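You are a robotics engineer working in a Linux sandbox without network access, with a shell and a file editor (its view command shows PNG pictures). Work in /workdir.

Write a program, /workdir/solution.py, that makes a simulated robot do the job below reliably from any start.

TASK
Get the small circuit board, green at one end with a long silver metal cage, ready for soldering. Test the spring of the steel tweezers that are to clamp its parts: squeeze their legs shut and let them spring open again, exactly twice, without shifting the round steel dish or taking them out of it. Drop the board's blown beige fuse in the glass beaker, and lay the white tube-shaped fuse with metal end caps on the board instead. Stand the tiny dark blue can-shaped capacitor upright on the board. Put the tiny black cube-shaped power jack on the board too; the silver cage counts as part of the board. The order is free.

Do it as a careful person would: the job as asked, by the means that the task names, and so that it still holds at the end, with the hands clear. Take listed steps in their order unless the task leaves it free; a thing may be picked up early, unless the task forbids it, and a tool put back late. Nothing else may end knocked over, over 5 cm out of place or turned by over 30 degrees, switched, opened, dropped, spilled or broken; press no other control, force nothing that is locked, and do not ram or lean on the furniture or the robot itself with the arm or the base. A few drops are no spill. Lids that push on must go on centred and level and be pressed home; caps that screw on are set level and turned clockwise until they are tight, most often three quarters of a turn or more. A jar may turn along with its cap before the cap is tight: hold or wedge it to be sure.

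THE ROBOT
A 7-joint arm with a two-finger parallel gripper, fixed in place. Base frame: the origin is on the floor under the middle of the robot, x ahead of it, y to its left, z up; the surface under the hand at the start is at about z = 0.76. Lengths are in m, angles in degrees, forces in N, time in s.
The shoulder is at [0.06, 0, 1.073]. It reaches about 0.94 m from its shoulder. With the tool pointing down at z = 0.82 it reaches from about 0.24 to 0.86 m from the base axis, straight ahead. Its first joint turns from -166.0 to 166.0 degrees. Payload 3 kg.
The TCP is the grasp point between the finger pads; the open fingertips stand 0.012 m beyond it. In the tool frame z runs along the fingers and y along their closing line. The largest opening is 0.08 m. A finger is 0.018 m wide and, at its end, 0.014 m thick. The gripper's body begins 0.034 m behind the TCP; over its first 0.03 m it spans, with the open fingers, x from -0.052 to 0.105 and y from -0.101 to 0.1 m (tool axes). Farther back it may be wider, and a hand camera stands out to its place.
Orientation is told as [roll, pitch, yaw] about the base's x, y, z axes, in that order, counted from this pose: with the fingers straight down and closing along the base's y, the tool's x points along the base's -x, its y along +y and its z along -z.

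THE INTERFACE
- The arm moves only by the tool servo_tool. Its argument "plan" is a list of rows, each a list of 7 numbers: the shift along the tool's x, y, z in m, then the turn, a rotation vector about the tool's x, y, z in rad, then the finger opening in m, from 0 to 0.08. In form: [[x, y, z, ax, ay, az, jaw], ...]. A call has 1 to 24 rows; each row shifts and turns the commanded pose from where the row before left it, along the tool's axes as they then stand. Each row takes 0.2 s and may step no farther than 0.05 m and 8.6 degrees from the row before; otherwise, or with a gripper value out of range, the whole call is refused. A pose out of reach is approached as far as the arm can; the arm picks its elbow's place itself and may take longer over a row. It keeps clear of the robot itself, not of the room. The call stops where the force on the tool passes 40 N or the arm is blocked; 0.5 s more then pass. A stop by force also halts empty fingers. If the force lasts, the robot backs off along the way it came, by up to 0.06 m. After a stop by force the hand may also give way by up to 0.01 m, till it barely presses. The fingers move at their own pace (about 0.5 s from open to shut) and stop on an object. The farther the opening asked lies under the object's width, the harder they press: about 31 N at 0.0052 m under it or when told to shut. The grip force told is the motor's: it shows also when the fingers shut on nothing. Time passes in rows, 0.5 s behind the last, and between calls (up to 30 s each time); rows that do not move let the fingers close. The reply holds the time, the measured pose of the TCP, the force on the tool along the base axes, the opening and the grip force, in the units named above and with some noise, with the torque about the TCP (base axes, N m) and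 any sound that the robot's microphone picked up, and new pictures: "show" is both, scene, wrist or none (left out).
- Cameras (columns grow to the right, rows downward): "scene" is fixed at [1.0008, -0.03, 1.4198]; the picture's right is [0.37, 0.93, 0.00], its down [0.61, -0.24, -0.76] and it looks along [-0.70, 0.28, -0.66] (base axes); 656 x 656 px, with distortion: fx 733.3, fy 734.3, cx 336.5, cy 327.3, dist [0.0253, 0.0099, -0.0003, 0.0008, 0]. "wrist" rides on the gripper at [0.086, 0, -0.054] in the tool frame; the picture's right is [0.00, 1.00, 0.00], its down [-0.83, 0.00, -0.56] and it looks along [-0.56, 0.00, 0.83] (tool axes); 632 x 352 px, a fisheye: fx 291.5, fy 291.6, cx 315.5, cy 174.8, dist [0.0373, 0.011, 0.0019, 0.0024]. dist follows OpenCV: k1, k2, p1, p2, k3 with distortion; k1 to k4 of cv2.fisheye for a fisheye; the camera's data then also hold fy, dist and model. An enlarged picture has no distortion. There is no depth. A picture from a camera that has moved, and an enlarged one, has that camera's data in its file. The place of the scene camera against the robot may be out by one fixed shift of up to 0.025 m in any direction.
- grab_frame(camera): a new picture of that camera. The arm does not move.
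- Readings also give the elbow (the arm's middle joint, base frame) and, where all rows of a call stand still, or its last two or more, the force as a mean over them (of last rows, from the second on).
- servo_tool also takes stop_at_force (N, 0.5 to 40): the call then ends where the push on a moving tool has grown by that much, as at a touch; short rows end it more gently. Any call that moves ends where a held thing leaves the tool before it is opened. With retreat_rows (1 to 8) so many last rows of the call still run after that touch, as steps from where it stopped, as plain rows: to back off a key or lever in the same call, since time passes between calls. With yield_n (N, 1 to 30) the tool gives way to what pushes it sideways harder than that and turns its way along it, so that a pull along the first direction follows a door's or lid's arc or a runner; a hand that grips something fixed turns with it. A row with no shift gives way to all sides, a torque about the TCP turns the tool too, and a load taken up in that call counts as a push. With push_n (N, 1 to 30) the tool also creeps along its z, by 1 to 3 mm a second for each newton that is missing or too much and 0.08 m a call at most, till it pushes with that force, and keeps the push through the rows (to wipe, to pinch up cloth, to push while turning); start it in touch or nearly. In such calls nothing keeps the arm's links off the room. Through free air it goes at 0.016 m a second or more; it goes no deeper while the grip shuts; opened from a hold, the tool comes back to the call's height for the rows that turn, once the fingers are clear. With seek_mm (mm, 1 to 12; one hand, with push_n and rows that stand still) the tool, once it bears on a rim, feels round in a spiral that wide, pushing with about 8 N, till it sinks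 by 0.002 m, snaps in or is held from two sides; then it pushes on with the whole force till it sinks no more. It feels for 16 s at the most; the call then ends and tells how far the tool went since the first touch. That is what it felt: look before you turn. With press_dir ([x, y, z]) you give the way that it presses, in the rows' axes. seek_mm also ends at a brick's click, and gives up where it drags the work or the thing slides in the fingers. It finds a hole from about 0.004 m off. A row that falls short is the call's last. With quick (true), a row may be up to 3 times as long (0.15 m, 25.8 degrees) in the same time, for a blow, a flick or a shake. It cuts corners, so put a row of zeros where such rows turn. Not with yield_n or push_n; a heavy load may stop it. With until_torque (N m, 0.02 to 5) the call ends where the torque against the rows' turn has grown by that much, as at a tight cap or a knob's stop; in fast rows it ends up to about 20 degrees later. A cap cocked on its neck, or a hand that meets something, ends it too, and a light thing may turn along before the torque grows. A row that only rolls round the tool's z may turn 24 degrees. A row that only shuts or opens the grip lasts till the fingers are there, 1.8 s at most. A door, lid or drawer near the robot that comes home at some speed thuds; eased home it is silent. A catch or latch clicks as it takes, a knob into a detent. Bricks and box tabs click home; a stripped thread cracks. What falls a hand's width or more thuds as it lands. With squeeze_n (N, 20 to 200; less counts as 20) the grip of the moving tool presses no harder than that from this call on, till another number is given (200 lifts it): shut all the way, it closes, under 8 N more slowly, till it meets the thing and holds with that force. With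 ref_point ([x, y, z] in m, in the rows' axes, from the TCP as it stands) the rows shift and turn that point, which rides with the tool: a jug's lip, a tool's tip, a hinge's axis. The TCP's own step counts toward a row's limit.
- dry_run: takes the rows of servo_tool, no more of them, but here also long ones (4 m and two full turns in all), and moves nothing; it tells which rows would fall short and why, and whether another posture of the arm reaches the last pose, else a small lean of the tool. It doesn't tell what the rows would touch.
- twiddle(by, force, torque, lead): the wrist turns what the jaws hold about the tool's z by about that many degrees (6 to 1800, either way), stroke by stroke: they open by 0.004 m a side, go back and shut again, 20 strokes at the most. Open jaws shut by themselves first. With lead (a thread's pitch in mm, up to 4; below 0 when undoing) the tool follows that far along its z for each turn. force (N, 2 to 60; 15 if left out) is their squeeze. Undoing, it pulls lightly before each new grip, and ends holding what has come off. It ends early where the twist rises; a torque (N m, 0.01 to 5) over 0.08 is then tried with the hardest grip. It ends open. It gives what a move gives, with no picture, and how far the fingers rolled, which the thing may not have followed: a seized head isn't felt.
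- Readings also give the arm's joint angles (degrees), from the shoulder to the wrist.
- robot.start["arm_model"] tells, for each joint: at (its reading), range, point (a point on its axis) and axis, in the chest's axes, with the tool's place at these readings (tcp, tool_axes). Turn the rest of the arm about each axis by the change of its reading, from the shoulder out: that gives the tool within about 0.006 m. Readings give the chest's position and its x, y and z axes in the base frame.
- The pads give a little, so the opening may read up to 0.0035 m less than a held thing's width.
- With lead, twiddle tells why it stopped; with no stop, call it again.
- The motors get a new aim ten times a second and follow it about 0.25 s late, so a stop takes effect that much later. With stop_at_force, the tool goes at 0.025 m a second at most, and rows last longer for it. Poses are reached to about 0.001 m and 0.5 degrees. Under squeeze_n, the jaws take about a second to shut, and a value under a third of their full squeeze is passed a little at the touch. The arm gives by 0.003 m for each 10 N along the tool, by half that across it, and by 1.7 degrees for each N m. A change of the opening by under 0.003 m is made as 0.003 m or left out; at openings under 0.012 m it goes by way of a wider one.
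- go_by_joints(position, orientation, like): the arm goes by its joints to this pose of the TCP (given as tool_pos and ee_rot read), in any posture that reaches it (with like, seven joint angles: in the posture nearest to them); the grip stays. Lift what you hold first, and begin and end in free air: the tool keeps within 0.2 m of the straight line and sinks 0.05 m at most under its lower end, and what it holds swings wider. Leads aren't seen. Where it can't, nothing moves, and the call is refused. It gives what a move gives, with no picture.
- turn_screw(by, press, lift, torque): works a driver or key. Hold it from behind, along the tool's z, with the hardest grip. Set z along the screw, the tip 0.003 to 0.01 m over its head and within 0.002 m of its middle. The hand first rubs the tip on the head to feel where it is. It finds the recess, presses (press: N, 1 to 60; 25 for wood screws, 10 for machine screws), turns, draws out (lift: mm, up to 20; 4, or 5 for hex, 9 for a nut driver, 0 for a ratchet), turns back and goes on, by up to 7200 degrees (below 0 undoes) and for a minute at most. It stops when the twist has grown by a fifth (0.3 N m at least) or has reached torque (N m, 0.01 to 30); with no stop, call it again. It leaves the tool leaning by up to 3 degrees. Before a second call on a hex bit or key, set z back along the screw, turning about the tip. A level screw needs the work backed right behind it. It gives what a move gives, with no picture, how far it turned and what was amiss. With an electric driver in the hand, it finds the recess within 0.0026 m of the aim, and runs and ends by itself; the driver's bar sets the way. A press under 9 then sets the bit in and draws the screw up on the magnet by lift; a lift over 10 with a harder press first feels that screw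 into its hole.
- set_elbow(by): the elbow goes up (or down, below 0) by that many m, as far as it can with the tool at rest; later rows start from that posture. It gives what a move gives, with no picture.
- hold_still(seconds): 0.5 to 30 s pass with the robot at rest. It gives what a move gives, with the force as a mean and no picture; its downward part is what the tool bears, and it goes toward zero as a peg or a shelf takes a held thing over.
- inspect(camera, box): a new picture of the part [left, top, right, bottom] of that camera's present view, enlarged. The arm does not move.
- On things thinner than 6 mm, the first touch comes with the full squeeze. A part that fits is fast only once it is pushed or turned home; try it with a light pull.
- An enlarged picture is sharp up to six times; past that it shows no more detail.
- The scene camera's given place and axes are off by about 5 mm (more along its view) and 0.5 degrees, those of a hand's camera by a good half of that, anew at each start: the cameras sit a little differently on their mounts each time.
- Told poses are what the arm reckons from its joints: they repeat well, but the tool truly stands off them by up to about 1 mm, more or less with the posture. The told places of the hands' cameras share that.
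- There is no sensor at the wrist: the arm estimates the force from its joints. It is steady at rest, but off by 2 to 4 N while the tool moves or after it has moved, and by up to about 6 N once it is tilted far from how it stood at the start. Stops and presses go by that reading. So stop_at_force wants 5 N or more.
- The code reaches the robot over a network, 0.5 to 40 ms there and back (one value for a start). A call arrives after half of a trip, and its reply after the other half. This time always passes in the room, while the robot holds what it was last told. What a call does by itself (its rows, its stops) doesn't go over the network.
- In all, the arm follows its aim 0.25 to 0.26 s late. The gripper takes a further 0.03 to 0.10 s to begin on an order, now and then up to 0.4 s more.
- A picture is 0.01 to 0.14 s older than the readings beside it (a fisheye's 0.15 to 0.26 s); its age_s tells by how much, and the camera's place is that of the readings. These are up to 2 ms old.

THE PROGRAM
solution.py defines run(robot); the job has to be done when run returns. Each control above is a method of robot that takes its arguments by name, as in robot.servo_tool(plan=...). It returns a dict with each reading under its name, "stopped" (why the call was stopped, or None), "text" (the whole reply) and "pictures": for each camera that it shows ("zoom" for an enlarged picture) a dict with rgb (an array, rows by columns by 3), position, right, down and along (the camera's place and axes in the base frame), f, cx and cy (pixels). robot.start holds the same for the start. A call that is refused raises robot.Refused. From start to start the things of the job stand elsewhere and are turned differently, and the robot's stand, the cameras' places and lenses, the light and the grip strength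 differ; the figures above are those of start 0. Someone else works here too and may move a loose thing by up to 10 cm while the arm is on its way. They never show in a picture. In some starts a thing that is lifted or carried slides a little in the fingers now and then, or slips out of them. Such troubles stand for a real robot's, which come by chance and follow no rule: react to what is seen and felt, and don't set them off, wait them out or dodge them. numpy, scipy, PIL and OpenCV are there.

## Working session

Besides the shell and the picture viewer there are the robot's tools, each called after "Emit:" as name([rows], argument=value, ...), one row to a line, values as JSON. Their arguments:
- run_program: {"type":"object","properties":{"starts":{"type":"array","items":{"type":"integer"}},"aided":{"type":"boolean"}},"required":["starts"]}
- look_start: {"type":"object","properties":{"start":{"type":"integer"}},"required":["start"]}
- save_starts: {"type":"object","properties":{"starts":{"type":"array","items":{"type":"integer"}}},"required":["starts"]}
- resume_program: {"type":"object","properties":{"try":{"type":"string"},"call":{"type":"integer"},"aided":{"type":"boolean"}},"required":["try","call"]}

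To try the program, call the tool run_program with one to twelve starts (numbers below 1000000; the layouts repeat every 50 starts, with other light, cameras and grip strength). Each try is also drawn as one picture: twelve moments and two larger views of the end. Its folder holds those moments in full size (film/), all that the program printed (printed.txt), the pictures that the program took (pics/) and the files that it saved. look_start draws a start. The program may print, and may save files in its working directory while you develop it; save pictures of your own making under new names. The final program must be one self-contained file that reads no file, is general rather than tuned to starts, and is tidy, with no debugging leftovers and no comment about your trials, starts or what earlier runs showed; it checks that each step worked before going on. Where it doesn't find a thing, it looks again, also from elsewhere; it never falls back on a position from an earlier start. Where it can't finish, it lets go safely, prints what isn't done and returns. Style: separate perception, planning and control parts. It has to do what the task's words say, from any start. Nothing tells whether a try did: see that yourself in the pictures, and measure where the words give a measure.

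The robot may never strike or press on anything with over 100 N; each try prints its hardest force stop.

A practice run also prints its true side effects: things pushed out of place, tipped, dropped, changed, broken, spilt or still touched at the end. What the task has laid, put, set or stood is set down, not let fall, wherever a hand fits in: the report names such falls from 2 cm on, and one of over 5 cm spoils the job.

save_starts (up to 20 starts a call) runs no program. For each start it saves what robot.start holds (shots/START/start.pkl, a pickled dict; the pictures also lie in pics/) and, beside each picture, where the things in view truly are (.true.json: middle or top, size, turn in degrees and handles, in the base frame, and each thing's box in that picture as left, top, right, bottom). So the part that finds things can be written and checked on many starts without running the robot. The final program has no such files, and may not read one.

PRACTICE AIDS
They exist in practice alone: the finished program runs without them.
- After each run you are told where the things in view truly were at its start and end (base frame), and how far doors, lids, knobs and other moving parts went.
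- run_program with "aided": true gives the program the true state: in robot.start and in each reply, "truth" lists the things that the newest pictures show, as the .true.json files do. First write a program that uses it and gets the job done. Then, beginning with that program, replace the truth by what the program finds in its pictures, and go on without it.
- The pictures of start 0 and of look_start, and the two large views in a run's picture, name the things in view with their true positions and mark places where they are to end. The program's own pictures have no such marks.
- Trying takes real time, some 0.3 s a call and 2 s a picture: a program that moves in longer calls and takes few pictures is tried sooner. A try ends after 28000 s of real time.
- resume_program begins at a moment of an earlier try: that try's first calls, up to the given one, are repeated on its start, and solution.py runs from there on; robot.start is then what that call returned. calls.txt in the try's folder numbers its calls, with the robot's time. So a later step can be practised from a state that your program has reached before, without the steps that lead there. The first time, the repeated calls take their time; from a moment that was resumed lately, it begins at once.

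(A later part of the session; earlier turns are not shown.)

Emit:
run_program(starts=[0,1,3,5,7,9], aided=true)

```text
start 0: the program ran to its end; ended at 76 s after 83 calls; force stops 0; side effects: none; picture: runs/005_start0/film.png
truly, at the start (base frame, m): tweezers leg middle [0.6, 0.17, 0.778], turned to -0.0 degrees (shut 0.0, open 5.0); beige ceramic fuse middle [0.387, 0.419, 0.769], turned -45.0 degrees; small glass beaker middle [0.291, 0.254, 0.788], turned -23.0 degrees; blue capacitor middle [0.61, 0.364, 0.77], turned -43.0 degrees; card slot board middle [0.401, 0.405, 0.763], turned -45.0 degrees; white ceramic fuse middle [0.721, 0.307, 0.763], turned 120.0 degrees; spare power jack middle [0.488, 0.079, 0.765], turned 89.0 degrees; grey penlight cell middle [0.493, 0.483, 0.767], turned 49.0 degrees; blue penlight cell middle [0.444, 0.533, 0.767], turned 35.0 degrees; coin cell middle [0.373, 0.547, 0.762], turned -45.0 degrees; spare processor chip middle [0.387, 0.596, 0.762], turned -39.0 degrees
truly, at the end (base frame, m): tweezers leg middle [0.6, 0.17, 0.778], turned to -0.0 degrees (shut 0.0, open 5.0); small glass beaker middle [0.291, 0.254, 0.788], turned -23.0 degrees; blue capacitor middle [0.403, 0.404, 0.776], turned 52.0 degrees; card slot board middle [0.401, 0.405, 0.763], turned -45.0 degrees; white ceramic fuse middle [0.384, 0.421, 0.769], turned 135.0 degrees; spare power jack middle [0.365, 0.442, 0.771], turned 135.0 degrees; grey penlight cell middle [0.493, 0.483, 0.767], turned 49.0 degrees; blue penlight cell middle [0.444, 0.533, 0.767], turned 35.0 degrees; coin cell middle [0.373, 0.547, 0.762], turned -45.0 degrees; spare processor chip middle [0.387, 0.596, 0.762], turned -39.0 degrees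; soldering iron cord middle [0.599, 0.528, 0.766]; power resistor middle [0.663, 0.313, 0.765], turned -35.0 degrees; black test probe middle [0.309, 0.675, 0.765], turned -136.0 degrees; steel tweezers middle [0.605, 0.173, 0.778], turned -47.0 degrees; steel parts dish middle [0.613, 0.165, 0.781], turned -45.0 degrees; red test probe middle [0.284, 0.7, 0.765], turned -136.0 degrees
truly, parts that move: tweezers leg turns from 0 (shut) to 5 (open) degrees: -0 at the start, -0 to -0 on the way, -0 at the end; solder station heat knob turns from 0 (shut) to 180 (open) degrees: 0 at the start, 0 to 0 on the way, 0 at the end; supply current limit knob turns from 0 (shut) to 270 (open) degrees: 0 at the start, 0 to 0 on the way, 0 at the end; supply volts knob turns from 0 (shut) to 270 (open) degrees: 0 at the start, 0 to 0 on the way, 0 at the end; supply power switch turns from 0 (shut) to 40 (open) degrees: -0 at the start, -0 to -0 on the way, -0 at the end
 
grip 0.0 | t 64.4 [0.6095, 0.3645, 0.7808] F [0.6, -0.7, 1.2] op 0.0085 30.9 None 
    {'name': 'blue capacitor', 'centre': [0.61, 0.365, 0.771], 'size': [0.01, 0.01, 0.021], 'yaw': -39.0, 'tilt': 0, 'foot_top_z': [0.76, 0.781]}
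go err [-0.3  0.4 -0.3]  | t 65.5 [0.6097, 0.3644, 0.8007] F [1.0, -0.5, -0.7] op 0.0089 30.5 None 
    MOVED blue capacitor [0.61  0.364 0.77 ] -> [0.61  0.364 0.79 ] yaw -38.0 tilt 0 rel tool [ 0. -1. 11.]
    {'name': 'blue capacitor', 'centre': [0.61, 0.364, 0.79], 'size': [0.01, 0.01, 0.021], 'yaw': -38.0, 'tilt': 0, 'foot_top_z': [0.78, 0.801]} [ 0. -1. 11.]
go err [-0.2 -0.4 -0.6]  | t 66.5 [0.6098, 0.3636, 0.8594] F [0.9, -1.3, 0.1] op 0.0089 31.0 None 
    MOVED blue capacitor [0.61  0.364 0.79 ] -> [0.61  0.364 0.849] yaw -38.0 tilt 0 rel tool [-0.  0. 10.]
    {'name': 'blue capacitor', 'centre': [0.61, 0.364, 0.849], 'size': [0.01, 0.01, 0.021], 'yaw': -38.0, 'tilt': 0, 'foot_top_z': [0.839, 0.86]} [-0.  0. 10.]
go err [-0.5 -0.5  0.3]  | t 69.4 [0.4019, 0.4031, 0.8603] F [1.6, -1.3, 0.5] op 0.0089 30.7 None 
    MOVED blue capacitor [0.61  0.364 0.849] -> [0.402 0.403 0.85 ] yaw 51.0 tilt 0 rel tool [ 0. -0. 10.]
    {'name': 'blue capacitor', 'centre': [0.402, 0.403, 0.85], 'size': [0.01, 0.01, 0.021], 'yaw': 51.0, 'tilt': 0, 'foot_top_z': [0.839, 0.86]} [ 0. -0. 10.]
go err [0.4 0.1 0.4]  | t 70.3 [0.4028, 0.4037, 0.7954] F [1.0, -2.1, 0.1] op 0.0089 30.8 None 
    MOVED blue capacitor [0.402 0.403 0.85 ] -> [0.403 0.404 0.785] yaw 51.0 tilt 0 rel tool [-0. -0. 10.]
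go err [ 0.3 -0.2  2.2]  | t 72.7 [0.4027, 0.4034, 0.7862] F [1.3, -0.1, 1.5] op 0.0089 31.2 stopped in row 8: the force on the tool changed by as much as was asked; the commanded pose now lies on the row's line, as far along as the tool got 
    MOVED blue capacitor [0.403 0.404 0.785] -> [0.403 0.404 0.776] yaw 51.0 tilt 0 rel tool [-0. -1. 10.]
   touch [ 0.3 -0.2 -0.8]
grip 0.018000000000000002 | t 73.8 [0.4026, 0.4035, 0.7862] F [1.5, -0.1, 1.2] op 0.0181 0.2 None 
    {'name': 'blue capacitor', 'centre': [0.403, 0.404, 0.776], 'size': [0.01, 0.01, 0.021], 'yaw': 52.0, 'tilt': 0, 'foot_top_z': [0.766, 0.787]}
go err [-0.1  0.1 -0.3]  | t 74.9 [0.4023, 0.4037, 0.8397] F [0.4, -1.4, -0.4] op 0.0181 0.1 None 
    {'name': 'blue capacitor', 'centre': [0.403, 0.404, 0.776], 'size': [0.01, 0.01, 0.021], 'yaw': 52.0, 'tilt': 0, 'foot_top_z': [0.766, 0.787]}
go err [-0.  -0.5  0.1]  | t 76.0 [0.4024, 0.4031, 0.9301] F [-0.3, -0.7, 0.0] op 0.0181 0.1 None

start 1: the program ran to its end; ended at 76 s after 83 calls; force stops 0; side effects: none; picture: runs/005_start1/film.png
truly, at the start (base frame, m): tweezers leg middle [0.66, 0.11, 0.778], turned to -0.0 degrees (shut 0.0, open 5.0); beige ceramic fuse middle [0.447, 0.359, 0.769], turned -45.0 degrees; small glass beaker middle [0.192, 0.346, 0.788], turned -58.0 degrees; blue capacitor middle [0.657, 0.303, 0.77], turned 101.0 degrees; card slot board middle [0.461, 0.345, 0.763], turned -45.0 degrees; white ceramic fuse middle [0.479, 0.418, 0.763], turned -166.0 degrees; spare power jack middle [0.608, 0.249, 0.765], turned 105.0 degrees
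truly, at the end (base frame, m): tweezers leg middle [0.66, 0.11, 0.778], turned to -0.0 degrees (shut 0.0, open 5.0); small glass beaker middle [0.192, 0.346, 0.788], turned -58.0 degrees; blue capacitor middle [0.464, 0.342, 0.776], turned -168.0 degrees; card slot board middle [0.461, 0.345, 0.763], turned -45.0 degrees; white ceramic fuse middle [0.444, 0.363, 0.769], turned 135.0 degrees; spare power jack middle [0.423, 0.382, 0.771], turned -135.0 degrees; grey penlight cell middle [0.553, 0.423, 0.767], turned 49.0 degrees; blue penlight cell middle [0.504, 0.472, 0.767], turned 35.0 degrees; coin cell middle [0.433, 0.486, 0.762], turned -45.0 degrees; spare processor chip middle [0.447, 0.536, 0.762], turned -39.0 degrees; soldering iron cord middle [0.599, 0.528, 0.766]; power resistor middle [0.723, 0.253, 0.765], turned -35.0 degrees; supply power switch middle [0.75, 0.408, 0.784], turned to -0.0 degrees (shut 0.0, open 40.0); steel tweezers middle [0.666, 0.113, 0.778], turned -47.0 degrees; steel parts dish middle [0.673, 0.105, 0.781], turned -45.0 degrees; soldering iron middle [0.707, 0.622, 0.793], turned -135.0 degrees
truly, parts that move: tweezers leg turns from 0 (shut) to 5 (open) degrees: -0 at the start, -0 to -0 on the way, -0 at the end; supply volts knob turns from 0 (shut) to 270 (open) degrees: 0 at the start, 0 to 0 on the way, 0 at the end; supply current limit knob turns from 0 (shut) to 270 (open) degrees: 0 at the start, 0 to 0 on the way, 0 at the end; solder station heat knob turns from 0 (shut) to 180 (open) degrees: 0 at the start, 0 to 0 on the way, 0 at the end; multimeter dial turns from 0 (shut) to 144 (open) degrees: 0 at the start, 0 to 0 on the way, 0 at the end; supply power switch turns from 0 (shut) to 40 (open) degrees: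 -0 at the start, -0 to -0 on the way, -0 at the end
 0.0 | t 64.4 [0.6578, 0.3039, 0.7801] F [-0.5, -0.9, 0.9] op 0.0092 26.1 None 
    {'name': 'blue capacitor', 'centre': [0.657, 0.303, 0.771], 'size': [0.01, 0.01, 0.021], 'yaw': 102.0, 'tilt': 0, 'foot_top_z': [0.76, 0.781]}
go err [ 0.8  0.7 -0.8]  | t 65.5 [0.6578, 0.3037, 0.8002] F [-0.3, -0.3, 0.4] op 0.0092 25.7 None 
    MOVED blue capacitor [0.657 0.303 0.77 ] -> [0.657 0.303 0.791] yaw 102.0 tilt 0 rel tool [1. 0. 9.]
    {'name': 'blue capacitor', 'centre': [0.657, 0.303, 0.791], 'size': [0.01, 0.01, 0.021], 'yaw': 102.0, 'tilt': 0, 'foot_top_z': [0.78, 0.801]} [1. 0. 9.]
go err [ 0.5  0.4 -0.5]  | t 66.5 [0.6575, 0.3034, 0.8595] F [-0.8, -0.5, 0.1] op 0.0092 26.1 None 
    MOVED blue capacitor [0.657 0.303 0.791] -> [0.657 0.303 0.85 ] yaw 101.0 tilt 0 rel tool [ 1.  0. 10.]
    {'name': 'blue capacitor', 'centre': [0.657, 0.303, 0.85], 'size': [0.01, 0.01, 0.021], 'yaw': 101.0, 'tilt': 0, 'foot_top_z': [0.839, 0.86]} [ 1.  0. 10.]
go err [0.5 0.3 0.5]  | t 69.4 [0.4629, 0.3439, 0.8605] F [-0.4, -1.6, 0.8] op 0.0092 25.9 None 
    MOVED blue capacitor [0.657 0.303 0.85 ] -> [0.464 0.343 0.851] yaw -169.0 tilt 0 rel tool [ 1. -0.  9.]
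    {'name': 'blue capacitor', 'centre': [0.464, 0.343, 0.851], 'size': [0.01, 0.01, 0.021], 'yaw': -169.0, 'tilt': 0, 'foot_top_z': [0.84, 0.861]} [ 1. -0.  9.]
go err [-0.   0.3  0.2]  | t 70.3 [0.4624, 0.3439, 0.7952] F [-1.1, 0.3, -0.5] op 0.0092 26.0 None 
    MOVED blue capacitor [0.464 0.343 0.851] -> [0.463 0.343 0.785] yaw -168.0 tilt 0 rel tool [ 1.  0. 10.]
go err [ 0.6 -0.4  1.8]  | t 72.7 [0.463, 0.3432, 0.7858] F [-0.5, -0.4, 1.4] op 0.0092 26.6 stopped in row 8: the force on the tool changed by as much as was asked; the commanded pose now lies on the row's line, as far along as the tool got 
    MOVED blue capacitor [0.463 0.343 0.785] -> [0.464 0.342 0.776] yaw -168.0 tilt 0 rel tool [ 2.  0. 10.]
   touch [ 0.6 -0.4 -1.2]
grip 0.018000000000000002 | t 73.9 [0.463, 0.3432, 0.7858] F [-0.5, -0.4, 1.2] op 0.018 0.1 None 
    {'name': 'blue capacitor', 'centre': [0.464, 0.342, 0.776], 'size': [0.01, 0.01, 0.021], 'yaw': -168.0, 'tilt': 0, 'foot_top_z': [0.766, 0.787]}
go err [0.1 0.6 0. ]  | t 75.1 [0.4625, 0.3442, 0.84] F [-0.6, 0.7, 1.2] op 0.018 0.0 None 
    {'name': 'blue capacitor', 'centre': [0.464, 0.342, 0.776], 'size': [0.01, 0.01, 0.021], 'yaw': -168.0, 'tilt': 0, 'foot_top_z': [0.766, 0.787]}
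go err [ 0.2 -0.2 -0.1]  | t 76.2 [0.4626, 0.3434, 0.9299] F [-1.1, -0.1, -0.7] op 0.018 0.1 None

start 3: the program ran to its end; ended at 81 s after 93 calls; force stops 0; side effects: none; picture: runs/005_start3/film.png
truly, at the start (base frame, m): tweezers leg middle [0.581, 0.189, 0.778], turned to -0.0 degrees (shut 0.0, open 5.0); beige ceramic fuse middle [0.368, 0.438, 0.769], turned -45.0 degrees; small glass beaker middle [0.204, 0.343, 0.788], turned -82.0 degrees; blue capacitor middle [0.614, 0.295, 0.77], turned 66.0 degrees; card slot board middle [0.382, 0.424, 0.763], turned -45.0 degrees; white ceramic fuse middle [0.462, 0.586, 0.763], turned 159.0 degrees; spare power jack middle [0.326, 0.23, 0.765], turned 93.0 degrees; steel tweezers middle [0.586, 0.192, 0.778], turned -47.0 degrees; steel parts dish middle [0.594, 0.184, 0.781], turned -45.0 degrees; power resistor middle [0.643, 0.332, 0.765], turned -35.0 degrees
truly, at the end (base frame, m): small glass beaker middle [0.204, 0.343, 0.788], turned -82.0 degrees; blue capacitor middle [0.383, 0.423, 0.776], turned 155.0 degrees; card slot board middle [0.382, 0.424, 0.763], turned -45.0 degrees; white ceramic fuse middle [0.462, 0.586, 0.763], turned 159.0 degrees; spare power jack middle [0.35, 0.462, 0.771], turned -135.0 degrees; grey penlight cell middle [0.474, 0.502, 0.767], turned 49.0 degrees; blue penlight cell middle [0.425, 0.553, 0.767], turned 36.0 degrees; coin cell middle [0.354, 0.566, 0.762], turned -45.0 degrees; spare processor chip middle [0.368, 0.615, 0.762], turned -39.0 degrees; soldering iron cord middle [0.599, 0.528, 0.766]; black test probe middle [0.309, 0.675, 0.765], turned -136.0 degrees; power resistor middle [0.643, 0.332, 0.765], turned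 -35.0 degrees; red test probe middle [0.284, 0.7, 0.765], turned -136.0 degrees; solder station heat knob middle [0.568, 0.687, 0.788], turned to 0.0 degrees (shut 0.0, open 180.0); steel parts dish middle [0.594, 0.184, 0.781], turned -45.0 degrees; memory module middle [0.484, 0.718, 0.761], turned -37.0 degrees
truly, parts that move: tweezers leg turns from 0 (shut) to 5 (open) degrees: -0 at the start, -0 to -0 on the way, -0 at the end; solder station heat knob turns from 0 (shut) to 180 (open) degrees: 0 at the start, 0 to 0 on the way, 0 at the end; multimeter dial turns from 0 (shut) to 144 (open) degrees: 0 at the start, 0 to 0 on the way, 0 at the end; supply volts knob turns from 0 (shut) to 270 (open) degrees: 0 at the start, 0 to 0 on the way, 0 at the end; supply power switch turns from 0 (shut) to 40 (open) degrees: -0 at the start, -0 to -0 on the way, -0 at the end
0.1 None 
grip 0.0 | t 69.5 [0.6133, 0.2941, 0.7808] F [0.2, 1.9, 0.1] op 0.009 20.9 None 
    {'name': 'blue capacitor', 'centre': [0.615, 0.295, 0.771], 'size': [0.01, 0.01, 0.021], 'yaw': 66.0, 'tilt': 0, 'foot_top_z': [0.76, 0.781]}
go err [-0.9 -1.3  0. ]  | t 70.7 [0.6131, 0.2937, 0.801] F [1.3, 2.2, 0.4] op 0.009 21.0 None 
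    MOVED blue capacitor [0.614 0.295 0.77 ] -> [0.614 0.295 0.791] yaw 66.0 tilt 0 rel tool [-2.  0. 10.]
    {'name': 'blue capacitor', 'centre': [0.614, 0.295, 0.791], 'size': [0.01, 0.01, 0.021], 'yaw': 66.0, 'tilt': 0, 'foot_top_z': [0.78, 0.801]} [-2.  0. 10.]
go err [-0.7 -0.8  0.4]  | t 71.6 [0.6133, 0.2942, 0.8604] F [-0.9, 1.1, -0.4] op 0.009 21.4 None 
    MOVED blue capacitor [0.614 0.295 0.791] -> [0.614 0.295 0.85 ] yaw 66.0 tilt 0 rel tool [-1.  0. 10.]
    {'name': 'blue capacitor', 'centre': [0.614, 0.295, 0.85], 'size': [0.01, 0.01, 0.021], 'yaw': 66.0, 'tilt': 0, 'foot_top_z': [0.839, 0.861]} [-1.  0. 10.]
go err [-1.  -0.7 -0.2]  | t 74.6 [0.3824, 0.4219, 0.8598] F [-0.3, 0.8, 0.1] op 0.009 21.1 None 
    MOVED blue capacitor [0.614 0.295 0.85 ] -> [0.382 0.423 0.85 ] yaw 155.0 tilt 0 rel tool [-1. -0. 10.]
    {'name': 'blue capacitor', 'centre': [0.382, 0.423, 0.85], 'size': [0.01, 0.01, 0.021], 'yaw': 155.0, 'tilt': 0, 'foot_top_z': [0.839, 0.86]} [-1. -0. 10.]
go err [-0.1 -0.4 -0.4]  | t 75.5 [0.3833, 0.4222, 0.7946] F [1.5, 1.5, 2.5] op 0.009 21.0 None 
    MOVED blue capacitor [0.382 0.423 0.85 ] -> [0.383 0.423 0.784] yaw 155.0 tilt 0 rel tool [-1. -0. 11.]
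go err [ 0.1 -0.4  2.3]  | t 77.9 [0.3835, 0.4222, 0.7863] F [-0.3, 1.6, 1.6] op 0.009 20.9 stopped in row 8: the force on the tool changed by as much as was asked; the commanded pose now lies on the row's line, as far along as the tool got 
    MOVED blue capacitor [0.383 0.423 0.784] -> [0.383 0.423 0.776] yaw 155.0 tilt 0 rel tool [-1. -0. 10.]
   touch [ 0.1 -0.4 -0.7]
grip 0.018000000000000002 | t 78.8 [0.3835, 0.4221, 0.7863] F [-0.2, 1.6, 1.3] op 0.018 0.1 None 
    {'name': 'blue capacitor', 'centre': [0.383, 0.423, 0.776], 'size': [0.01, 0.01, 0.021], 'yaw': 155.0, 'tilt': 0, 'foot_top_z': [0.766, 0.787]}
go err [-0.9 -0.8  0.3]  | t 80.0 [0.3825, 0.4218, 0.8403] F [0.6, 1.4, 0.1] op 0.018 0.1 None 
    {'name': 'blue capacitor', 'centre': [0.383, 0.423, 0.776], 'size': [0.01, 0.01, 0.021], 'yaw': 155.0, 'tilt': 0, 'foot_top_z': [0.766, 0.787]}
go err [-0.3 -1.   0.2]  | t 81.1 [0.3831, 0.4216, 0.9302] F [0.4, 1.8, -0.4] op 0.018 0.1 None

start 5: the program ran to its end; ended at 90 s after 99 calls; force stops 3, the hardest at 40 N; side effects: capacitor tipped; wash cup was pushed out of place; picture: runs/005_start5/film.png
truly, at the start (base frame, m): tweezers leg middle [0.648, 0.122, 0.778], turned to -0.0 degrees (shut 0.0, open 5.0); beige ceramic fuse middle [0.435, 0.371, 0.769], turned -45.0 degrees; small glass beaker middle [0.457, 0.207, 0.788], turned 128.0 degrees; blue capacitor middle [0.572, 0.304, 0.77], turned -98.0 degrees; card slot board middle [0.449, 0.357, 0.763], turned -45.0 degrees; white ceramic fuse middle [0.552, 0.34, 0.763], turned 25.0 degrees; spare power jack middle [0.434, 0.262, 0.765], turned -105.0 degrees; coin cell middle [0.421, 0.499, 0.762], turned -45.0 degrees; spare processor chip middle [0.435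, 0.548, 0.762], turned -39.0 degrees; blue penlight cell middle [0.491, 0.485, 0.767], turned 35.0 degrees; grey penlight cell middle [0.541, 0.435, 0.767], turned 49.0 degrees; black test probe middle [0.238, 0.746, 0.765], turned -136.0 degrees
truly, at the end (base frame, m): tweezers leg middle [0.648, 0.122, 0.778], turned to -0.0 degrees (shut 0.0, open 5.0); beige ceramic fuse middle [0.404, 0.333, 0.773], turned 147.0 degrees; small glass beaker middle [0.408, 0.34, 0.79], turned -46.0 degrees; blue capacitor middle [0.456, 0.361, 0.771], turned -42.0 degrees; card slot board middle [0.45, 0.358, 0.763], turned -45.0 degrees; white ceramic fuse middle [0.558, 0.336, 0.763], turned 25.0 degrees; spare power jack middle [0.413, 0.394, 0.771], turned -48.0 degrees; grey penlight cell middle [0.541, 0.435, 0.767], turned 49.0 degrees; blue penlight cell middle [0.491, 0.485, 0.767], turned 35.0 degrees; coin cell middle [0.421, 0.499, 0.762], turned -45.0 degrees; spare processor chip middle [0.435, 0.548, 0.762], turned -39.0 degrees; supply volts knob middle [0.691, 0.472, 0.826], turned to 0.0 degrees (shut 0.0, open 270.0); supply power switch middle [0.679, 0.479, 0.784], turned to -0.0 degrees (shut 0.0, open 40.0); soldering iron cord middle [0.528, 0.599, 0.766]; power resistor middle [0.711, 0.265, 0.765], turned -35.0 degrees; steel tweezers middle [0.653, 0.125, 0.778], turned -47.0 degrees
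truly, parts that move: tweezers leg turns from 0 (shut) to 5 (open) degrees: -0 at the start, -0 to -0 on the way, -0 at the end; supply volts knob turns from 0 (shut) to 270 (open) degrees: 0 at the start, 0 to 0 on the way, 0 at the end; supply current limit knob turns from 0 (shut) to 270 (open) degrees: 0 at the start, 0 to 0 on the way, 0 at the end; supply power switch turns from 0 (shut) to 40 (open) degrees: -0 at the start, -0 to -0 on the way, -0 at the end; solder station heat knob turns from 0 (shut) to 180 (open) degrees: 0 at the start, 0 to 0 on the way, 0 at the end
 0.8014] F [0.1, 0.6, -0.1] op 0.0151 24.8 None 
    MOVED blue capacitor [0.578 0.286 0.765] -> [0.578 0.287 0.786] yaw -135.0 tilt 89 rel tool [ 2. -2. 15.]
    {'name': 'blue capacitor', 'centre': [0.578, 0.287, 0.786], 'size': [0.01, 0.01, 0.021], 'yaw': -135.0, 'tilt': 89, 'foot_top_z': [0.779, 0.792]} [ 2. -2. 15.]
go err [-0.6  0.3 -0.1]  | t 81.5 [0.5774, 0.2893, 0.8599] F [-0.2, 1.2, -0.7] op 0.0151 24.4 None 
    MOVED blue capacitor [0.578 0.287 0.786] -> [0.578 0.286 0.844] yaw -135.0 tilt 89 rel tool [ 2. -3. 16.]
    {'name': 'blue capacitor', 'centre': [0.578, 0.286, 0.844], 'size': [0.01, 0.01, 0.021], 'yaw': -135.0, 'tilt': 89, 'foot_top_z': [0.838, 0.851]} [ 2. -3. 16.]
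go err [-0.1  0.5 -0.4]  | t 84.6 [0.4503, 0.3561, 0.8596] F [0.1, 1.4, 0.4] op 0.0151 24.7 None 
    MOVED blue capacitor [0.578 0.286 0.844] -> [0.453 0.357 0.844] yaw -46.0 tilt 90 rel tool [ 1. -2. 16.]
    {'name': 'blue capacitor', 'centre': [0.453, 0.357, 0.844], 'size': [0.01, 0.01, 0.021], 'yaw': -46.0, 'tilt': 90, 'foot_top_z': [0.837, 0.851]} [ 1. -2. 16.]
go err [ 0.5  1.  37.7]  | t 85.6 [0.4509, 0.3566, 0.8327] F [-0.3, 1.9, 3.4] op 0.0151 24.6 stopped in row 2: the force on the tool passed its limit at 40 N (the readings are from after the stop); the commanded pose is now the measured one 
    MOVED blue capacitor [0.453 0.357 0.844] -> [0.454 0.357 0.817] yaw -46.0 tilt 90 rel tool [ 2. -2. 16.]
go err [ 0.4  1.1 48.9]  | t 86.8 [0.4508, 0.3567, 0.8329] F [0.4, 1.9, 2.4] op 0.0151 25.1 stopped in row 3: the force on the tool changed by as much as was asked; the commanded pose now lies on the row's line, as far along as the tool got 
   touch [ 0.4  1.1 45.9]
grip 0.018000000000000002 | t 87.7 [0.4505, 0.3567, 0.8324] F [0.1, 1.7, 0.5] op 0.0179 0.6 None 
    MOVED small glass beaker [0.412 0.344 0.79 ] -> [0.409 0.341 0.791] yaw -46.0 tilt 4 rel tool [-18.  41.  41.]
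    MOVED blue capacitor [0.454 0.357 0.817] -> [0.456 0.361 0.771] yaw -42.0 tilt 90 rel tool [ 1. -7. 61.]
    {'name': 'blue capacitor', 'centre': [0.456, 0.361, 0.771], 'size': [0.01, 0.01, 0.021], 'yaw': -42.0, 'tilt': 90, 'foot_top_z': [0.764, 0.778]}
go err [-0.4 -0.7 -1.1]  | t 88.4 [0.45, 0.3549, 0.8389] F [-0.2, 1.0, -0.3] op 0.0179 0.1 None 
    {'name': 'blue capacitor', 'centre': [0.456, 0.361, 0.771], 'size': [0.01, 0.01, 0.021], 'yaw': -42.0, 'tilt': 89, 'foot_top_z': [0.764, 0.778]}
go err [ 0.3 -0.4 -0.9]  | t 89.7 [0.4507, 0.3552, 0.9291] F [0.5, 2.1, 0.4] op 0.0179 0.0 None

start 7: the program ran to its end; ended at 76 s after 83 calls; force stops 0; side effects: none; picture: runs/005_start7/film.png
truly, at the start (base frame, m): tweezers leg middle [0.502, -0.287, 0.778], turned to -0.0 degrees (shut 0.0, open 5.0); beige ceramic fuse middle [0.528, 0.04, 0.769], turned -90.0 degrees; small glass beaker middle [0.447, -0.005, 0.788], turned -45.0 degrees; blue capacitor middle [0.639, -0.141, 0.77], turned -94.0 degrees; card slot board middle [0.528, 0.02, 0.763], turned -90.0 degrees; white ceramic fuse middle [0.713, -0.263, 0.763], turned -54.0 degrees; spare power jack middle [0.453, -0.155, 0.765], turned -21.0 degrees; grey penlight cell middle [0.648, 0.01, 0.767], turned 4.0 degrees; blue penlight cell middle [0.648, 0.08, 0.767], turned -10.0 degrees; steel tweezers middle [0.508, -0.289, 0.778], turned -92.0 degrees; power resistor middle [0.648, -0.23, 0.765], turned -80.0 degrees; coin cell middle [0.608, 0.14, 0.762], turned -90.0 degrees; steel parts dish middle [0.508, -0.3, 0.781], turned -90.0 degrees; spare processor chip middle [0.653, 0.165, 0.762], turned -84.0 degrees; supply volts knob middle [0.823, -0.205, 0.826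], turned to 0.0 degrees (shut 0.0, open 270.0); soldering iron cord middle [0.797, 0.0, 0.766]
truly, at the end (base frame, m): tweezers leg middle [0.502, -0.287, 0.778], turned to -0.0 degrees (shut 0.0, open 5.0); beige ceramic fuse middle [0.447, -0.005, 0.772], turned -90.0 degrees; small glass beaker middle [0.447, -0.005, 0.788], turned -46.0 degrees; blue capacitor middle [0.528, 0.017, 0.776], turned -6.0 degrees; card slot board middle [0.528, 0.02, 0.763], turned -90.0 degrees; white ceramic fuse middle [0.527, 0.044, 0.769], turned -90.0 degrees; spare power jack middle [0.528, 0.072, 0.771], turned 90.0 degrees; grey penlight cell middle [0.648, 0.01, 0.767], turned 4.0 degrees; blue penlight cell middle [0.648, 0.08, 0.767], turned -10.0 degrees; coin cell middle [0.608, 0.14, 0.762], turned -90.0 degrees; spare processor chip middle [0.653, 0.165, 0.762], turned -84.0 degrees; soldering iron cord middle [0.797, 0.0, 0.766]; power resistor middle [0.648, -0.23, 0.765], turned -80.0 degrees; steel tweezers middle [0.508, -0.289, 0.778], turned -92.0 degrees; steel parts dish middle [0.508, -0.3, 0.781], turned -90.0 degrees; black test probe middle [0.696, 0.309, 0.765], turned 179.0 degrees
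truly, parts that move: tweezers leg turns from 0 (shut) to 5 (open) degrees: -0 at the start, -0 to -0 on the way, -0 at the end; supply volts knob turns from 0 (shut) to 270 (open) degrees: 0 at the start, 0 to 0 on the way, 0 at the end; supply power switch turns from 0 (shut) to 40 (open) degrees: -0 at the start, -0 to -0 on the way, -0 at the end; supply current limit knob turns from 0 (shut) to 270 (open) degrees: 0 at the start, 0 to 0 on the way, 0 at the end
398, -0.1403, 0.7816] F [-0.3, -0.1, 0.3] op 0.0088 42.2 None 
    {'name': 'blue capacitor', 'centre': [0.639, -0.14, 0.771], 'size': [0.01, 0.01, 0.021], 'yaw': -96.0, 'tilt': 0, 'foot_top_z': [0.76, 0.781]}
go err [1.1 1.4 0.7]  | t 65.3 [0.6401, -0.1396, 0.8017] F [0.1, 0.4, -0.7] op 0.0088 42.2 None 
    MOVED blue capacitor [ 0.639 -0.141  0.77 ] -> [ 0.639 -0.139  0.791] yaw -96.0 tilt 0 rel tool [ 1.  1. 11.]
    {'name': 'blue capacitor', 'centre': [0.639, -0.139, 0.791], 'size': [0.01, 0.01, 0.021], 'yaw': -96.0, 'tilt': 0, 'foot_top_z': [0.78, 0.801]} [ 1.  1. 11.]
go err [0.6 1.4 1.3]  | t 66.3 [0.6396, -0.1396, 0.8613] F [-1.0, 0.1, -0.7] op 0.0088 41.6 None 
    MOVED blue capacitor [ 0.639 -0.139  0.791] -> [ 0.639 -0.139  0.85 ] yaw -96.0 tilt 0 rel tool [ 1.  1. 11.]
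    {'name': 'blue capacitor', 'centre': [0.639, -0.139, 0.85], 'size': [0.01, 0.01, 0.021], 'yaw': -96.0, 'tilt': 0, 'foot_top_z': [0.84, 0.861]} [ 1.  1. 11.]
go err [ 0.5 -0.1  0.3]  | t 69.3 [0.5285, 0.0179, 0.8603] F [-1.4, -0.7, 0.0] op 0.0088 42.1 None 
    MOVED blue capacitor [ 0.639 -0.139  0.85 ] -> [0.528 0.017 0.849] yaw -6.0 tilt 0 rel tool [ 1.  0. 11.]
    {'name': 'blue capacitor', 'centre': [0.528, 0.017, 0.849], 'size': [0.01, 0.01, 0.021], 'yaw': -6.0, 'tilt': 0, 'foot_top_z': [0.839, 0.86]} [ 1.  0. 11.]
go err [ 0.  -0.1 -0.1]  | t 70.3 [0.528, 0.0179, 0.7949] F [-1.3, -0.2, 0.3] op 0.0088 41.7 None 
    MOVED blue capacitor [0.528 0.017 0.849] -> [0.528 0.017 0.784] yaw -6.0 tilt 0 rel tool [ 1.  0. 11.]
go err [-0.1 -0.1  2.8]  | t 72.5 [0.5279, 0.0179, 0.7868] F [-0.7, 0.2, 0.8] op 0.0088 41.6 stopped in row 8: the force on the tool changed by as much as was asked; the commanded pose now lies on the row's line, as far along as the tool got 
    MOVED blue capacitor [0.528 0.017 0.784] -> [0.528 0.017 0.776] yaw -6.0 tilt 0 rel tool [ 1. -0. 11.]
   touch [-0.1 -0.1 -0.2]
grip 0.018000000000000002 | t 73.5 [0.5279, 0.0179, 0.7867] F [-0.5, 0.2, 0.2] op 0.0178 0.0 None 
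    {'name': 'blue capacitor', 'centre': [0.528, 0.017, 0.776], 'size': [0.01, 0.01, 0.021], 'yaw': -6.0, 'tilt': 0, 'foot_top_z': [0.766, 0.787]}
go err [-0.7  0.3 -0.3]  | t 74.7 [0.5273, 0.0183, 0.8397] F [-0.7, -0.9, -0.6] op 0.0178 0.1 None 
    {'name': 'blue capacitor', 'centre': [0.528, 0.017, 0.776], 'size': [0.01, 0.01, 0.021], 'yaw': -6.0, 'tilt': 0, 'foot_top_z': [0.766, 0.787]}
go err [-0.7  0.3  0.2]  | t 75.8 [0.5273, 0.0183, 0.9302] F [-0.8, 0.2, -0.9] op 0.0178 0.1 None

start 9: the program ran to its end; ended at 81 s after 91 calls; force stops 0; side effects: none; picture: runs/005_start9/film.png
truly, at the start (base frame, m): tweezers leg middle [0.559, 0.211, 0.778], turned to -0.0 degrees (shut 0.0, open 5.0); beige ceramic fuse middle [0.346, 0.46, 0.769], turned -45.0 degrees; small glass beaker middle [0.341, 0.307, 0.788], turned -110.0 degrees; blue capacitor middle [0.687, 0.263, 0.77], turned -143.0 degrees; card slot board middle [0.36, 0.446, 0.763], turned -45.0 degrees; white ceramic fuse middle [0.712, 0.375, 0.763], turned -172.0 degrees; spare power jack middle [0.46, 0.392, 0.765], turned 168.0 degrees; steel parts dish middle [0.572, 0.206, 0.781], turned -45.0 degrees; steel tweezers middle [0.564, 0.214, 0.778], turned -47.0 degrees
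truly, at the end (base frame, m): tweezers leg middle [0.559, 0.211, 0.778], turned to -0.0 degrees (shut 0.0, open 5.0); small glass beaker middle [0.344, 0.308, 0.788], turned -112.0 degrees; blue capacitor middle [0.362, 0.445, 0.776], turned -54.0 degrees; card slot board middle [0.36, 0.446, 0.763], turned -45.0 degrees; white ceramic fuse middle [0.343, 0.462, 0.769], turned 135.0 degrees; spare power jack middle [0.322, 0.483, 0.771], turned -135.0 degrees; grey penlight cell middle [0.452, 0.524, 0.767], turned 49.0 degrees; blue penlight cell middle [0.403, 0.574, 0.767], turned 35.0 degrees; coin cell middle [0.332, 0.588, 0.762], turned -45.0 degrees; spare processor chip middle [0.346, 0.637, 0.762], turned -39.0 degrees; soldering iron cord middle [0.564, 0.564, 0.766]; power resistor middle [0.622, 0.354, 0.765], turned -35.0 degrees; black test probe middle [0.274, 0.71, 0.765], turned -136.0 degrees; steel tweezers middle [0.564, 0.214, 0.778], turned -47.0 degrees; red test probe middle [0.249, 0.735, 0.765], turned -136.0 degrees; steel parts dish middle [0.572, 0.206, 0.781], turned -45.0 degrees
truly, parts that move: tweezers leg turns from 0 (shut) to 5 (open) degrees: -0 at the start, -0 to -0 on the way, -0 at the end; supply volts knob turns from 0 (shut) to 270 (open) degrees: 0 at the start, 0 to 0 on the way, 0 at the end; supply current limit knob turns from 0 (shut) to 270 (open) degrees: 0 at the start, 0 to 0 on the way, 0 at the end; supply power switch turns from 0 (shut) to 40 (open) degrees: -0 at the start, -0 to -0 on the way, -0 at the end
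 | t 69.6 [0.6877, 0.2644, 0.7806] F [-1.2, 0.3, 0.9] op 0.0089 39.0 None 
    {'name': 'blue capacitor', 'centre': [0.687, 0.264, 0.771], 'size': [0.01, 0.01, 0.021], 'yaw': -143.0, 'tilt': 1, 'foot_top_z': [0.76, 0.781]}
go err [-0.2  1.  -0.2]  | t 70.7 [0.6868, 0.264, 0.8008] F [-0.4, 0.9, -1.0] op 0.0089 39.3 None 
    MOVED blue capacitor [0.687 0.263 0.77 ] -> [0.686 0.263 0.791] yaw -143.0 tilt 1 rel tool [ 1. -0. 10.]
    {'name': 'blue capacitor', 'centre': [0.686, 0.263, 0.791], 'size': [0.01, 0.01, 0.021], 'yaw': -143.0, 'tilt': 1, 'foot_top_z': [0.78, 0.801]} [ 1. -0. 10.]
go err [0.5 1.4 0.3]  | t 71.6 [0.6875, 0.2644, 0.8603] F [-2.1, -0.3, -0.6] op 0.0089 39.7 None 
    MOVED blue capacitor [0.686 0.263 0.791] -> [0.687 0.264 0.85 ] yaw -143.0 tilt 1 rel tool [ 1.  0. 10.]
    {'name': 'blue capacitor', 'centre': [0.687, 0.264, 0.85], 'size': [0.01, 0.01, 0.021], 'yaw': -143.0, 'tilt': 1, 'foot_top_z': [0.84, 0.861]} [ 1.  0. 10.]
go err [-0.3  0.6  0.1]  | t 74.6 [0.3611, 0.4452, 0.8601] F [0.1, -0.3, -0.5] op 0.0089 38.8 None 
    MOVED blue capacitor [0.687 0.264 0.85 ] -> [0.361 0.444 0.85 ] yaw -54.0 tilt 1 rel tool [ 1.  1. 10.]
    {'name': 'blue capacitor', 'centre': [0.361, 0.444, 0.85], 'size': [0.01, 0.01, 0.021], 'yaw': -54.0, 'tilt': 1, 'foot_top_z': [0.84, 0.861]} [ 1.  1. 10.]
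go err [0.2 1.1 0.1]  | t 75.5 [0.3616, 0.4457, 0.7951] F [-2.3, 1.5, 1.2] op 0.0089 38.6 None 
    MOVED blue capacitor [0.361 0.444 0.85 ] -> [0.362 0.445 0.785] yaw -54.0 tilt 1 rel tool [ 1.  0. 10.]
go err [-0.5  0.6  2. ]  | t 77.7 [0.3609, 0.4452, 0.786] F [-0.8, 0.1, 0.6] op 0.0089 38.8 stopped in row 8: the force on the tool changed by as much as was asked; the commanded pose now lies on the row's line, as far along as the tool got 
    MOVED blue capacitor [0.362 0.445 0.785] -> [0.361 0.445 0.776] yaw -54.0 tilt 0 rel tool [ 0.  0. 10.]
   touch [-0.5  0.6 -1. ]
grip 0.018000000000000002 | t 78.6 [0.3617, 0.4453, 0.786] F [-0.8, -0.3, 0.3] op 0.0179 0.1 None 
    {'name': 'blue capacitor', 'centre': [0.362, 0.445, 0.776], 'size': [0.01, 0.01, 0.021], 'yaw': -54.0, 'tilt': 0, 'foot_top_z': [0.766, 0.787]}
go err [ 0.7 -0.3  0.3]  | t 79.8 [0.3621, 0.4443, 0.8403] F [0.6, 0.8, -0.8] op 0.0179 0.1 None 
    {'name': 'blue capacitor', 'centre': [0.362, 0.445, 0.776], 'size': [0.01, 0.01, 0.021], 'yaw': -54.0, 'tilt': 0, 'foot_top_z': [0.766, 0.787]}
go err [ 0.5 -0.5  0. ]  | t 80.9 [0.3619, 0.4441, 0.93] F [-1.4, -0.8, -1.3] op 0.0179 0.0 None
```

```bash
cd /workdir; ls runs; for s in 3 5; do echo "== $s"; grep -E "PICK|LOST|MOVED|^grip|stopped" runs/005_start$s/printed.txt | grep -v "^go err.*force on the tool changed" | sed -E 's/\| t ([0-9.]+) \[[^]]*\] F \[[^]]*\]/t\1/' | cut -c1-150 | head -62; done
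```

```text
002_start0
003_start0
004_start0
005_start0
005_start1
005_start3
005_start5
005_start7
005_start9
== 3
PICK beige ceramic fuse 135.0 0 0.006
grip 0.0 t9.4 op 0.005 21.1 None 
    MOVED beige ceramic fuse [0.368 0.438 0.769] -> [0.367 0.438 0.788] yaw -45.0 tilt 1 rel tool [-1. -0. 11.]
    MOVED beige ceramic fuse [0.367 0.438 0.788] -> [0.367 0.439 0.85 ] yaw -45.0 tilt 1 rel tool [-1. -1. 10.]
    MOVED beige ceramic fuse [0.367 0.439 0.85 ] -> [0.204 0.344 0.85 ] yaw -45.0 tilt 1 rel tool [-1. -1. 10.]
    MOVED beige ceramic fuse [0.204 0.344 0.85 ] -> [0.203 0.344 0.805] yaw -45.0 tilt 1 rel tool [-1.  0. 11.]
grip 0.011 t17.4 op 0.0112 0.0 None 
    MOVED beige ceramic fuse [0.203 0.344 0.805] -> [0.204 0.344 0.772] yaw -45.0 tilt 0 rel tool [-0. -1. 98.]
PICK white ceramic fuse -21.0 0 0.006
grip 0.0 t28.9 op 0.0 16.3 None 
LOST white ceramic fuse
PICK white ceramic fuse -21.0 0 0.006
grip 0.0 t39.7 op 0.0 16.4 None 
LOST white ceramic fuse
PICK spare power jack 3.0 0 0.014
grip 0.0 t49.9 op 0.0104 21.2 None 
    MOVED spare power jack [0.326 0.23  0.765] -> [0.325 0.229 0.785] yaw 93.0 tilt 0 rel tool [2. 0. 9.]
    MOVED spare power jack [0.325 0.229 0.785] -> [0.326 0.229 0.851] yaw 93.0 tilt 0 rel tool [ 1. -0.  9.]
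    MOVED spare power jack [0.326 0.229 0.851] -> [0.347 0.459 0.851] yaw -135.0 tilt 0 rel tool [ 2. -1.  9.]
    MOVED spare power jack [0.347 0.459 0.851] -> [0.348 0.459 0.78 ] yaw -135.0 tilt 0 rel tool [ 2. -1.  9.]
    MOVED spare power jack [0.348 0.459 0.78 ] -> [0.348 0.459 0.771] yaw -135.0 tilt 0 rel tool [ 2. -1.  9.]
grip 0.022 t60.2 op 0.0223 0.1 None 
    MOVED spare power jack [0.348 0.459 0.771] -> [0.35  0.462 0.771] yaw -135.0 tilt 0 rel tool [ 1. -4.  9.]
PICK blue capacitor 45.0 0 0.01
grip 0.0 t69.5 op 0.009 20.9 None 
    MOVED blue capacitor [0.614 0.295 0.77 ] -> [0.614 0.295 0.791] yaw 66.0 tilt 0 rel tool [-2.  0. 10.]
    MOVED blue capacitor [0.614 0.295 0.791] -> [0.614 0.295 0.85 ] yaw 66.0 tilt 0 rel tool [-1.  0. 10.]
    MOVED blue capacitor [0.614 0.295 0.85 ] -> [0.382 0.423 0.85 ] yaw 155.0 tilt 0 rel tool [-1. -0. 10.]
    MOVED blue capacitor [0.382 0.423 0.85 ] -> [0.383 0.423 0.784] yaw 155.0 tilt 0 rel tool [-1. -0. 11.]
    MOVED blue capacitor [0.383 0.423 0.784] -> [0.383 0.423 0.776] yaw 155.0 tilt 0 rel tool [-1. -0. 10.]
grip 0.018000000000000002 t78.8 op 0.018 0.1 None 
== 5
PICK beige ceramic fuse 135.0 0 0.006
grip 0.0 t9.4 op 0.0049 24.9 None 
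    MOVED beige ceramic fuse [0.435 0.371 0.769] -> [0.435 0.371 0.788] yaw -45.0 tilt 1 rel tool [ 0.  0. 11.]
    MOVED beige ceramic fuse [0.435 0.371 0.788] -> [0.435 0.371 0.85 ] yaw -45.0 tilt 1 rel tool [-0.  0. 10.]
    MOVED beige ceramic fuse [0.435 0.371 0.85 ] -> [0.457 0.207 0.85 ] yaw -45.0 tilt 1 rel tool [ 0. -0. 10.]
    MOVED beige ceramic fuse [0.457 0.207 0.85 ] -> [0.457 0.207 0.805] yaw -45.0 tilt 1 rel tool [-0.  0. 10.]
grip 0.011 t17.8 op 0.0114 0.1 None 
    MOVED beige ceramic fuse [0.457 0.207 0.805] -> [0.457 0.207 0.827] yaw -45.0 tilt 0 rel tool [-0. -0. 43.]
    MOVED small glass beaker [0.457 0.207 0.788] -> [0.457 0.207 0.843] yaw 128.0 tilt 0 rel tool [-0. -0. 27.]
    MOVED beige ceramic fuse [0.457 0.207 0.827] -> [0.458 0.207 0.887] yaw -45.0 tilt 0 rel tool [ 1. -0. 43.]
    MOVED small glass beaker [0.457 0.207 0.843] -> [0.458 0.207 0.903] yaw 128.0 tilt 0 rel tool [ 1. -0. 27.]
    MOVED beige ceramic fuse [0.458 0.207 0.887] -> [0.552 0.341 0.887] yaw -157.0 tilt 0 rel tool [ 0.  0. 43.]
    MOVED small glass beaker [0.458 0.207 0.903] -> [0.552 0.341 0.902] yaw 16.0 tilt 0 rel tool [ 0.  0. 28.]
    MOVED beige ceramic fuse [0.552 0.341 0.887] -> [0.552 0.34  0.788] yaw -157.0 tilt 0 rel tool [ 1. -0. 42.]
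    MOVED small glass beaker [0.552 0.341 0.902] -> [0.552 0.341 0.803] yaw 16.0 tilt 0 rel tool [ 0.  1. 27.]
PICK white ceramic fuse 25.0 0 0.006
go err [ 1.2  0.7 33. ]  t25.2 op 0.0156 0.0 stopped in row 2: the force on the tool passed its limit at 40 N (the readings are from after the stop); 
    MOVED beige ceramic fuse [0.552 0.34  0.788] -> [0.553 0.341 0.778] yaw -157.0 tilt 0 rel tool [ 0.  0. 43.]
    MOVED small glass beaker [0.552 0.341 0.803] -> [0.553 0.341 0.794] yaw 16.0 tilt 0 rel tool [ 0.  0. 27.]
grip 0.0 t27.1 op 0.0 19.5 None 
    MOVED small glass beaker [0.553 0.341 0.794] -> [0.555 0.337 0.793] yaw 13.0 tilt 6 rel tool [-0. -4. 28.]
    MOVED white ceramic fuse [0.552 0.34  0.763] -> [0.556 0.338 0.763] yaw 25.0 tilt 68 rel tool [-0. -4. 42.]
    MOVED beige ceramic fuse [0.553 0.341 0.778] -> [0.558 0.324 0.775] yaw -153.0 tilt 170 rel tool [ -1. -16.  72.]
    MOVED small glass beaker [0.555 0.337 0.793] -> [0.556 0.327 0.792] yaw 13.0 tilt 18 rel tool [ -1. -13.  55.]
    MOVED beige ceramic fuse [0.558 0.324 0.775] -> [0.559 0.32  0.774] yaw -153.0 tilt 171 rel tool [-128.   52.   87.]
LOST white ceramic fuse
PICK white ceramic fuse 25.0 0 0.006
    MOVED small glass beaker [0.556 0.327 0.792] -> [0.56  0.32  0.791] yaw 13.0 tilt 13 rel tool [  5. -18.  -1.]
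    MOVED blue capacitor [0.572 0.304 0.77 ] -> [0.578 0.289 0.765] yaw -155.0 tilt 89 rel tool [  2. -54.  24.]
grip 0.0 t38.8 op 0.0049 25.1 None 
    MOVED small glass beaker [0.56  0.32  0.791] -> [0.567 0.319 0.793] yaw 21.0 tilt 6 rel tool [ -0. -21.  -3.]
    MOVED white ceramic fuse [0.556 0.338 0.763] -> [0.558 0.336 0.763] yaw 25.0 tilt 144 rel tool [ 1. -2. 27.]
    MOVED small glass beaker [0.567 0.319 0.793] -> [0.566 0.319 0.796] yaw 21.0 tilt 6 rel tool [ -1. -21.  -4.]
    MOVED small glass beaker [0.566 0.319 0.796] -> [0.566 0.318 0.863] yaw 21.0 tilt 6 rel tool [ -1. -22.  -4.]
    MOVED small glass beaker [0.566 0.318 0.863] -> [0.416 0.359 0.864] yaw -49.0 tilt 6 rel tool [ -0. -22.  -4.]
    MOVED small glass beaker [0.416 0.359 0.864] -> [0.416 0.359 0.793] yaw -49.0 tilt 3 rel tool [  0. -22.  -5.]
grip 0.014 t45.9 op 0.0138 0.0 None 
PICK spare power jack 75.0 0 0.014
grip 0.0 t55.8 op 0.0135 24.6 None 
    MOVED spare power jack [0.434 0.262 0.765] -> [0.434 0.262 0.785] yaw -105.0 tilt 0 rel tool [ 0.  0. 10.]
    MOVED spare power jack [0.434 0.262 0.785] -> [0.434 0.262 0.85 ] yaw -105.0 tilt 0 rel tool [ 0. -0.  9.]
    MOVED spare power jack [0.434 0.262 0.85 ] -> [0.413 0.394 0.851] yaw -45.0 tilt 0 rel tool [ 0. -0.  9.]
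    MOVED beige ceramic fuse [0.559 0.32  0.774] -> [0.413 0.354 0.776] yaw 144.0 tilt 81 rel tool [29. 28. 84.]
go err [ 1.   0.5 45.2]  t61.1 op 0.0135 25.0 stopped in row 2: the force on the tool passed its limit at 40 N (the readings are from after the stop);
    MOVED beige ceramic fuse [0.413 0.354 0.776] -> [0.408 0.347 0.774] yaw 146.0 tilt 83 rel tool [30. 37. 60.]
    MOVED small glass beaker [0.416 0.359 0.793] -> [0.411 0.352 0.791] yaw -48.0 tilt 11 rel tool [29. 31. 43.]
    MOVED spare power jack [0.413 0.394 0.851] -> [0.413 0.394 0.825] yaw -46.0 tilt 0 rel tool [0. 0. 9.]
    MOVED beige ceramic fuse [0.408 0.347 0.774] -> [0.409 0.338 0.774] yaw 149.0 tilt 81 rel tool [37. 43. 12.]
    MOVED small glass beaker [0.411 0.352 0.791] -> [0.412 0.344 0.79 ] yaw -45.0 tilt 9 rel tool [35. 36. -4.]
    MOVED spare power jack [0.413 0.394 0.825] -> [0.414 0.394 0.776] yaw -46.0 tilt 0 rel tool [ 1. -0. 10.]
grip 0.022 t69.9 op 0.0224 0.0 None 
    MOVED spare power jack [0.414 0.394 0.776] -> [0.413 0.394 0.771] yaw -48.0 tilt 0 rel tool [-0.  0. 15.]
PICK blue capacitor 45.0 0 0.01
grip 0.0 t79.4 op 0.0151 24.7 None 
    MOVED blue capacitor [0.578 0.289 0.765] -> [0.578 0.286 0.765] yaw -135.0 tilt 89 rel tool [ 2. -3. 16.]
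    MOVED blue capacitor [0.578 0.286 0.765] -> [0.578 0.287 0.786] yaw -135.0 tilt 89 rel tool [ 2. -2. 15.]
    MOVED blue capacitor [0.578 0.287 0.786] -> [0.578 0.286 0.844] yaw -135.0 tilt 89 rel tool [ 2. -3. 16.]
    MOVED blue capacitor [0.578 0.286 0.844] -> [0.453 0.357 0.844] yaw -46.0 tilt 90 rel tool [ 1. -2. 16.]
go err [ 0.5  1.  37.7]  t85.6 op 0.0151 24.6 stopped in row 2: the force on the tool passed its limit at 40 N (the readings are from after the stop);
    MOVED blue capacitor [0.453 0.357 0.844] -> [0.454 0.357 0.817] yaw -46.0 tilt 90 rel tool [ 2. -2. 16.]
grip 0.018000000000000002 t87.7 op 0.0179 0.6 None 
    MOVED small glass beaker [0.412 0.344 0.79 ] -> [0.409 0.341 0.791] yaw -46.0 tilt 4 rel tool [-18.  41.  41.]
```

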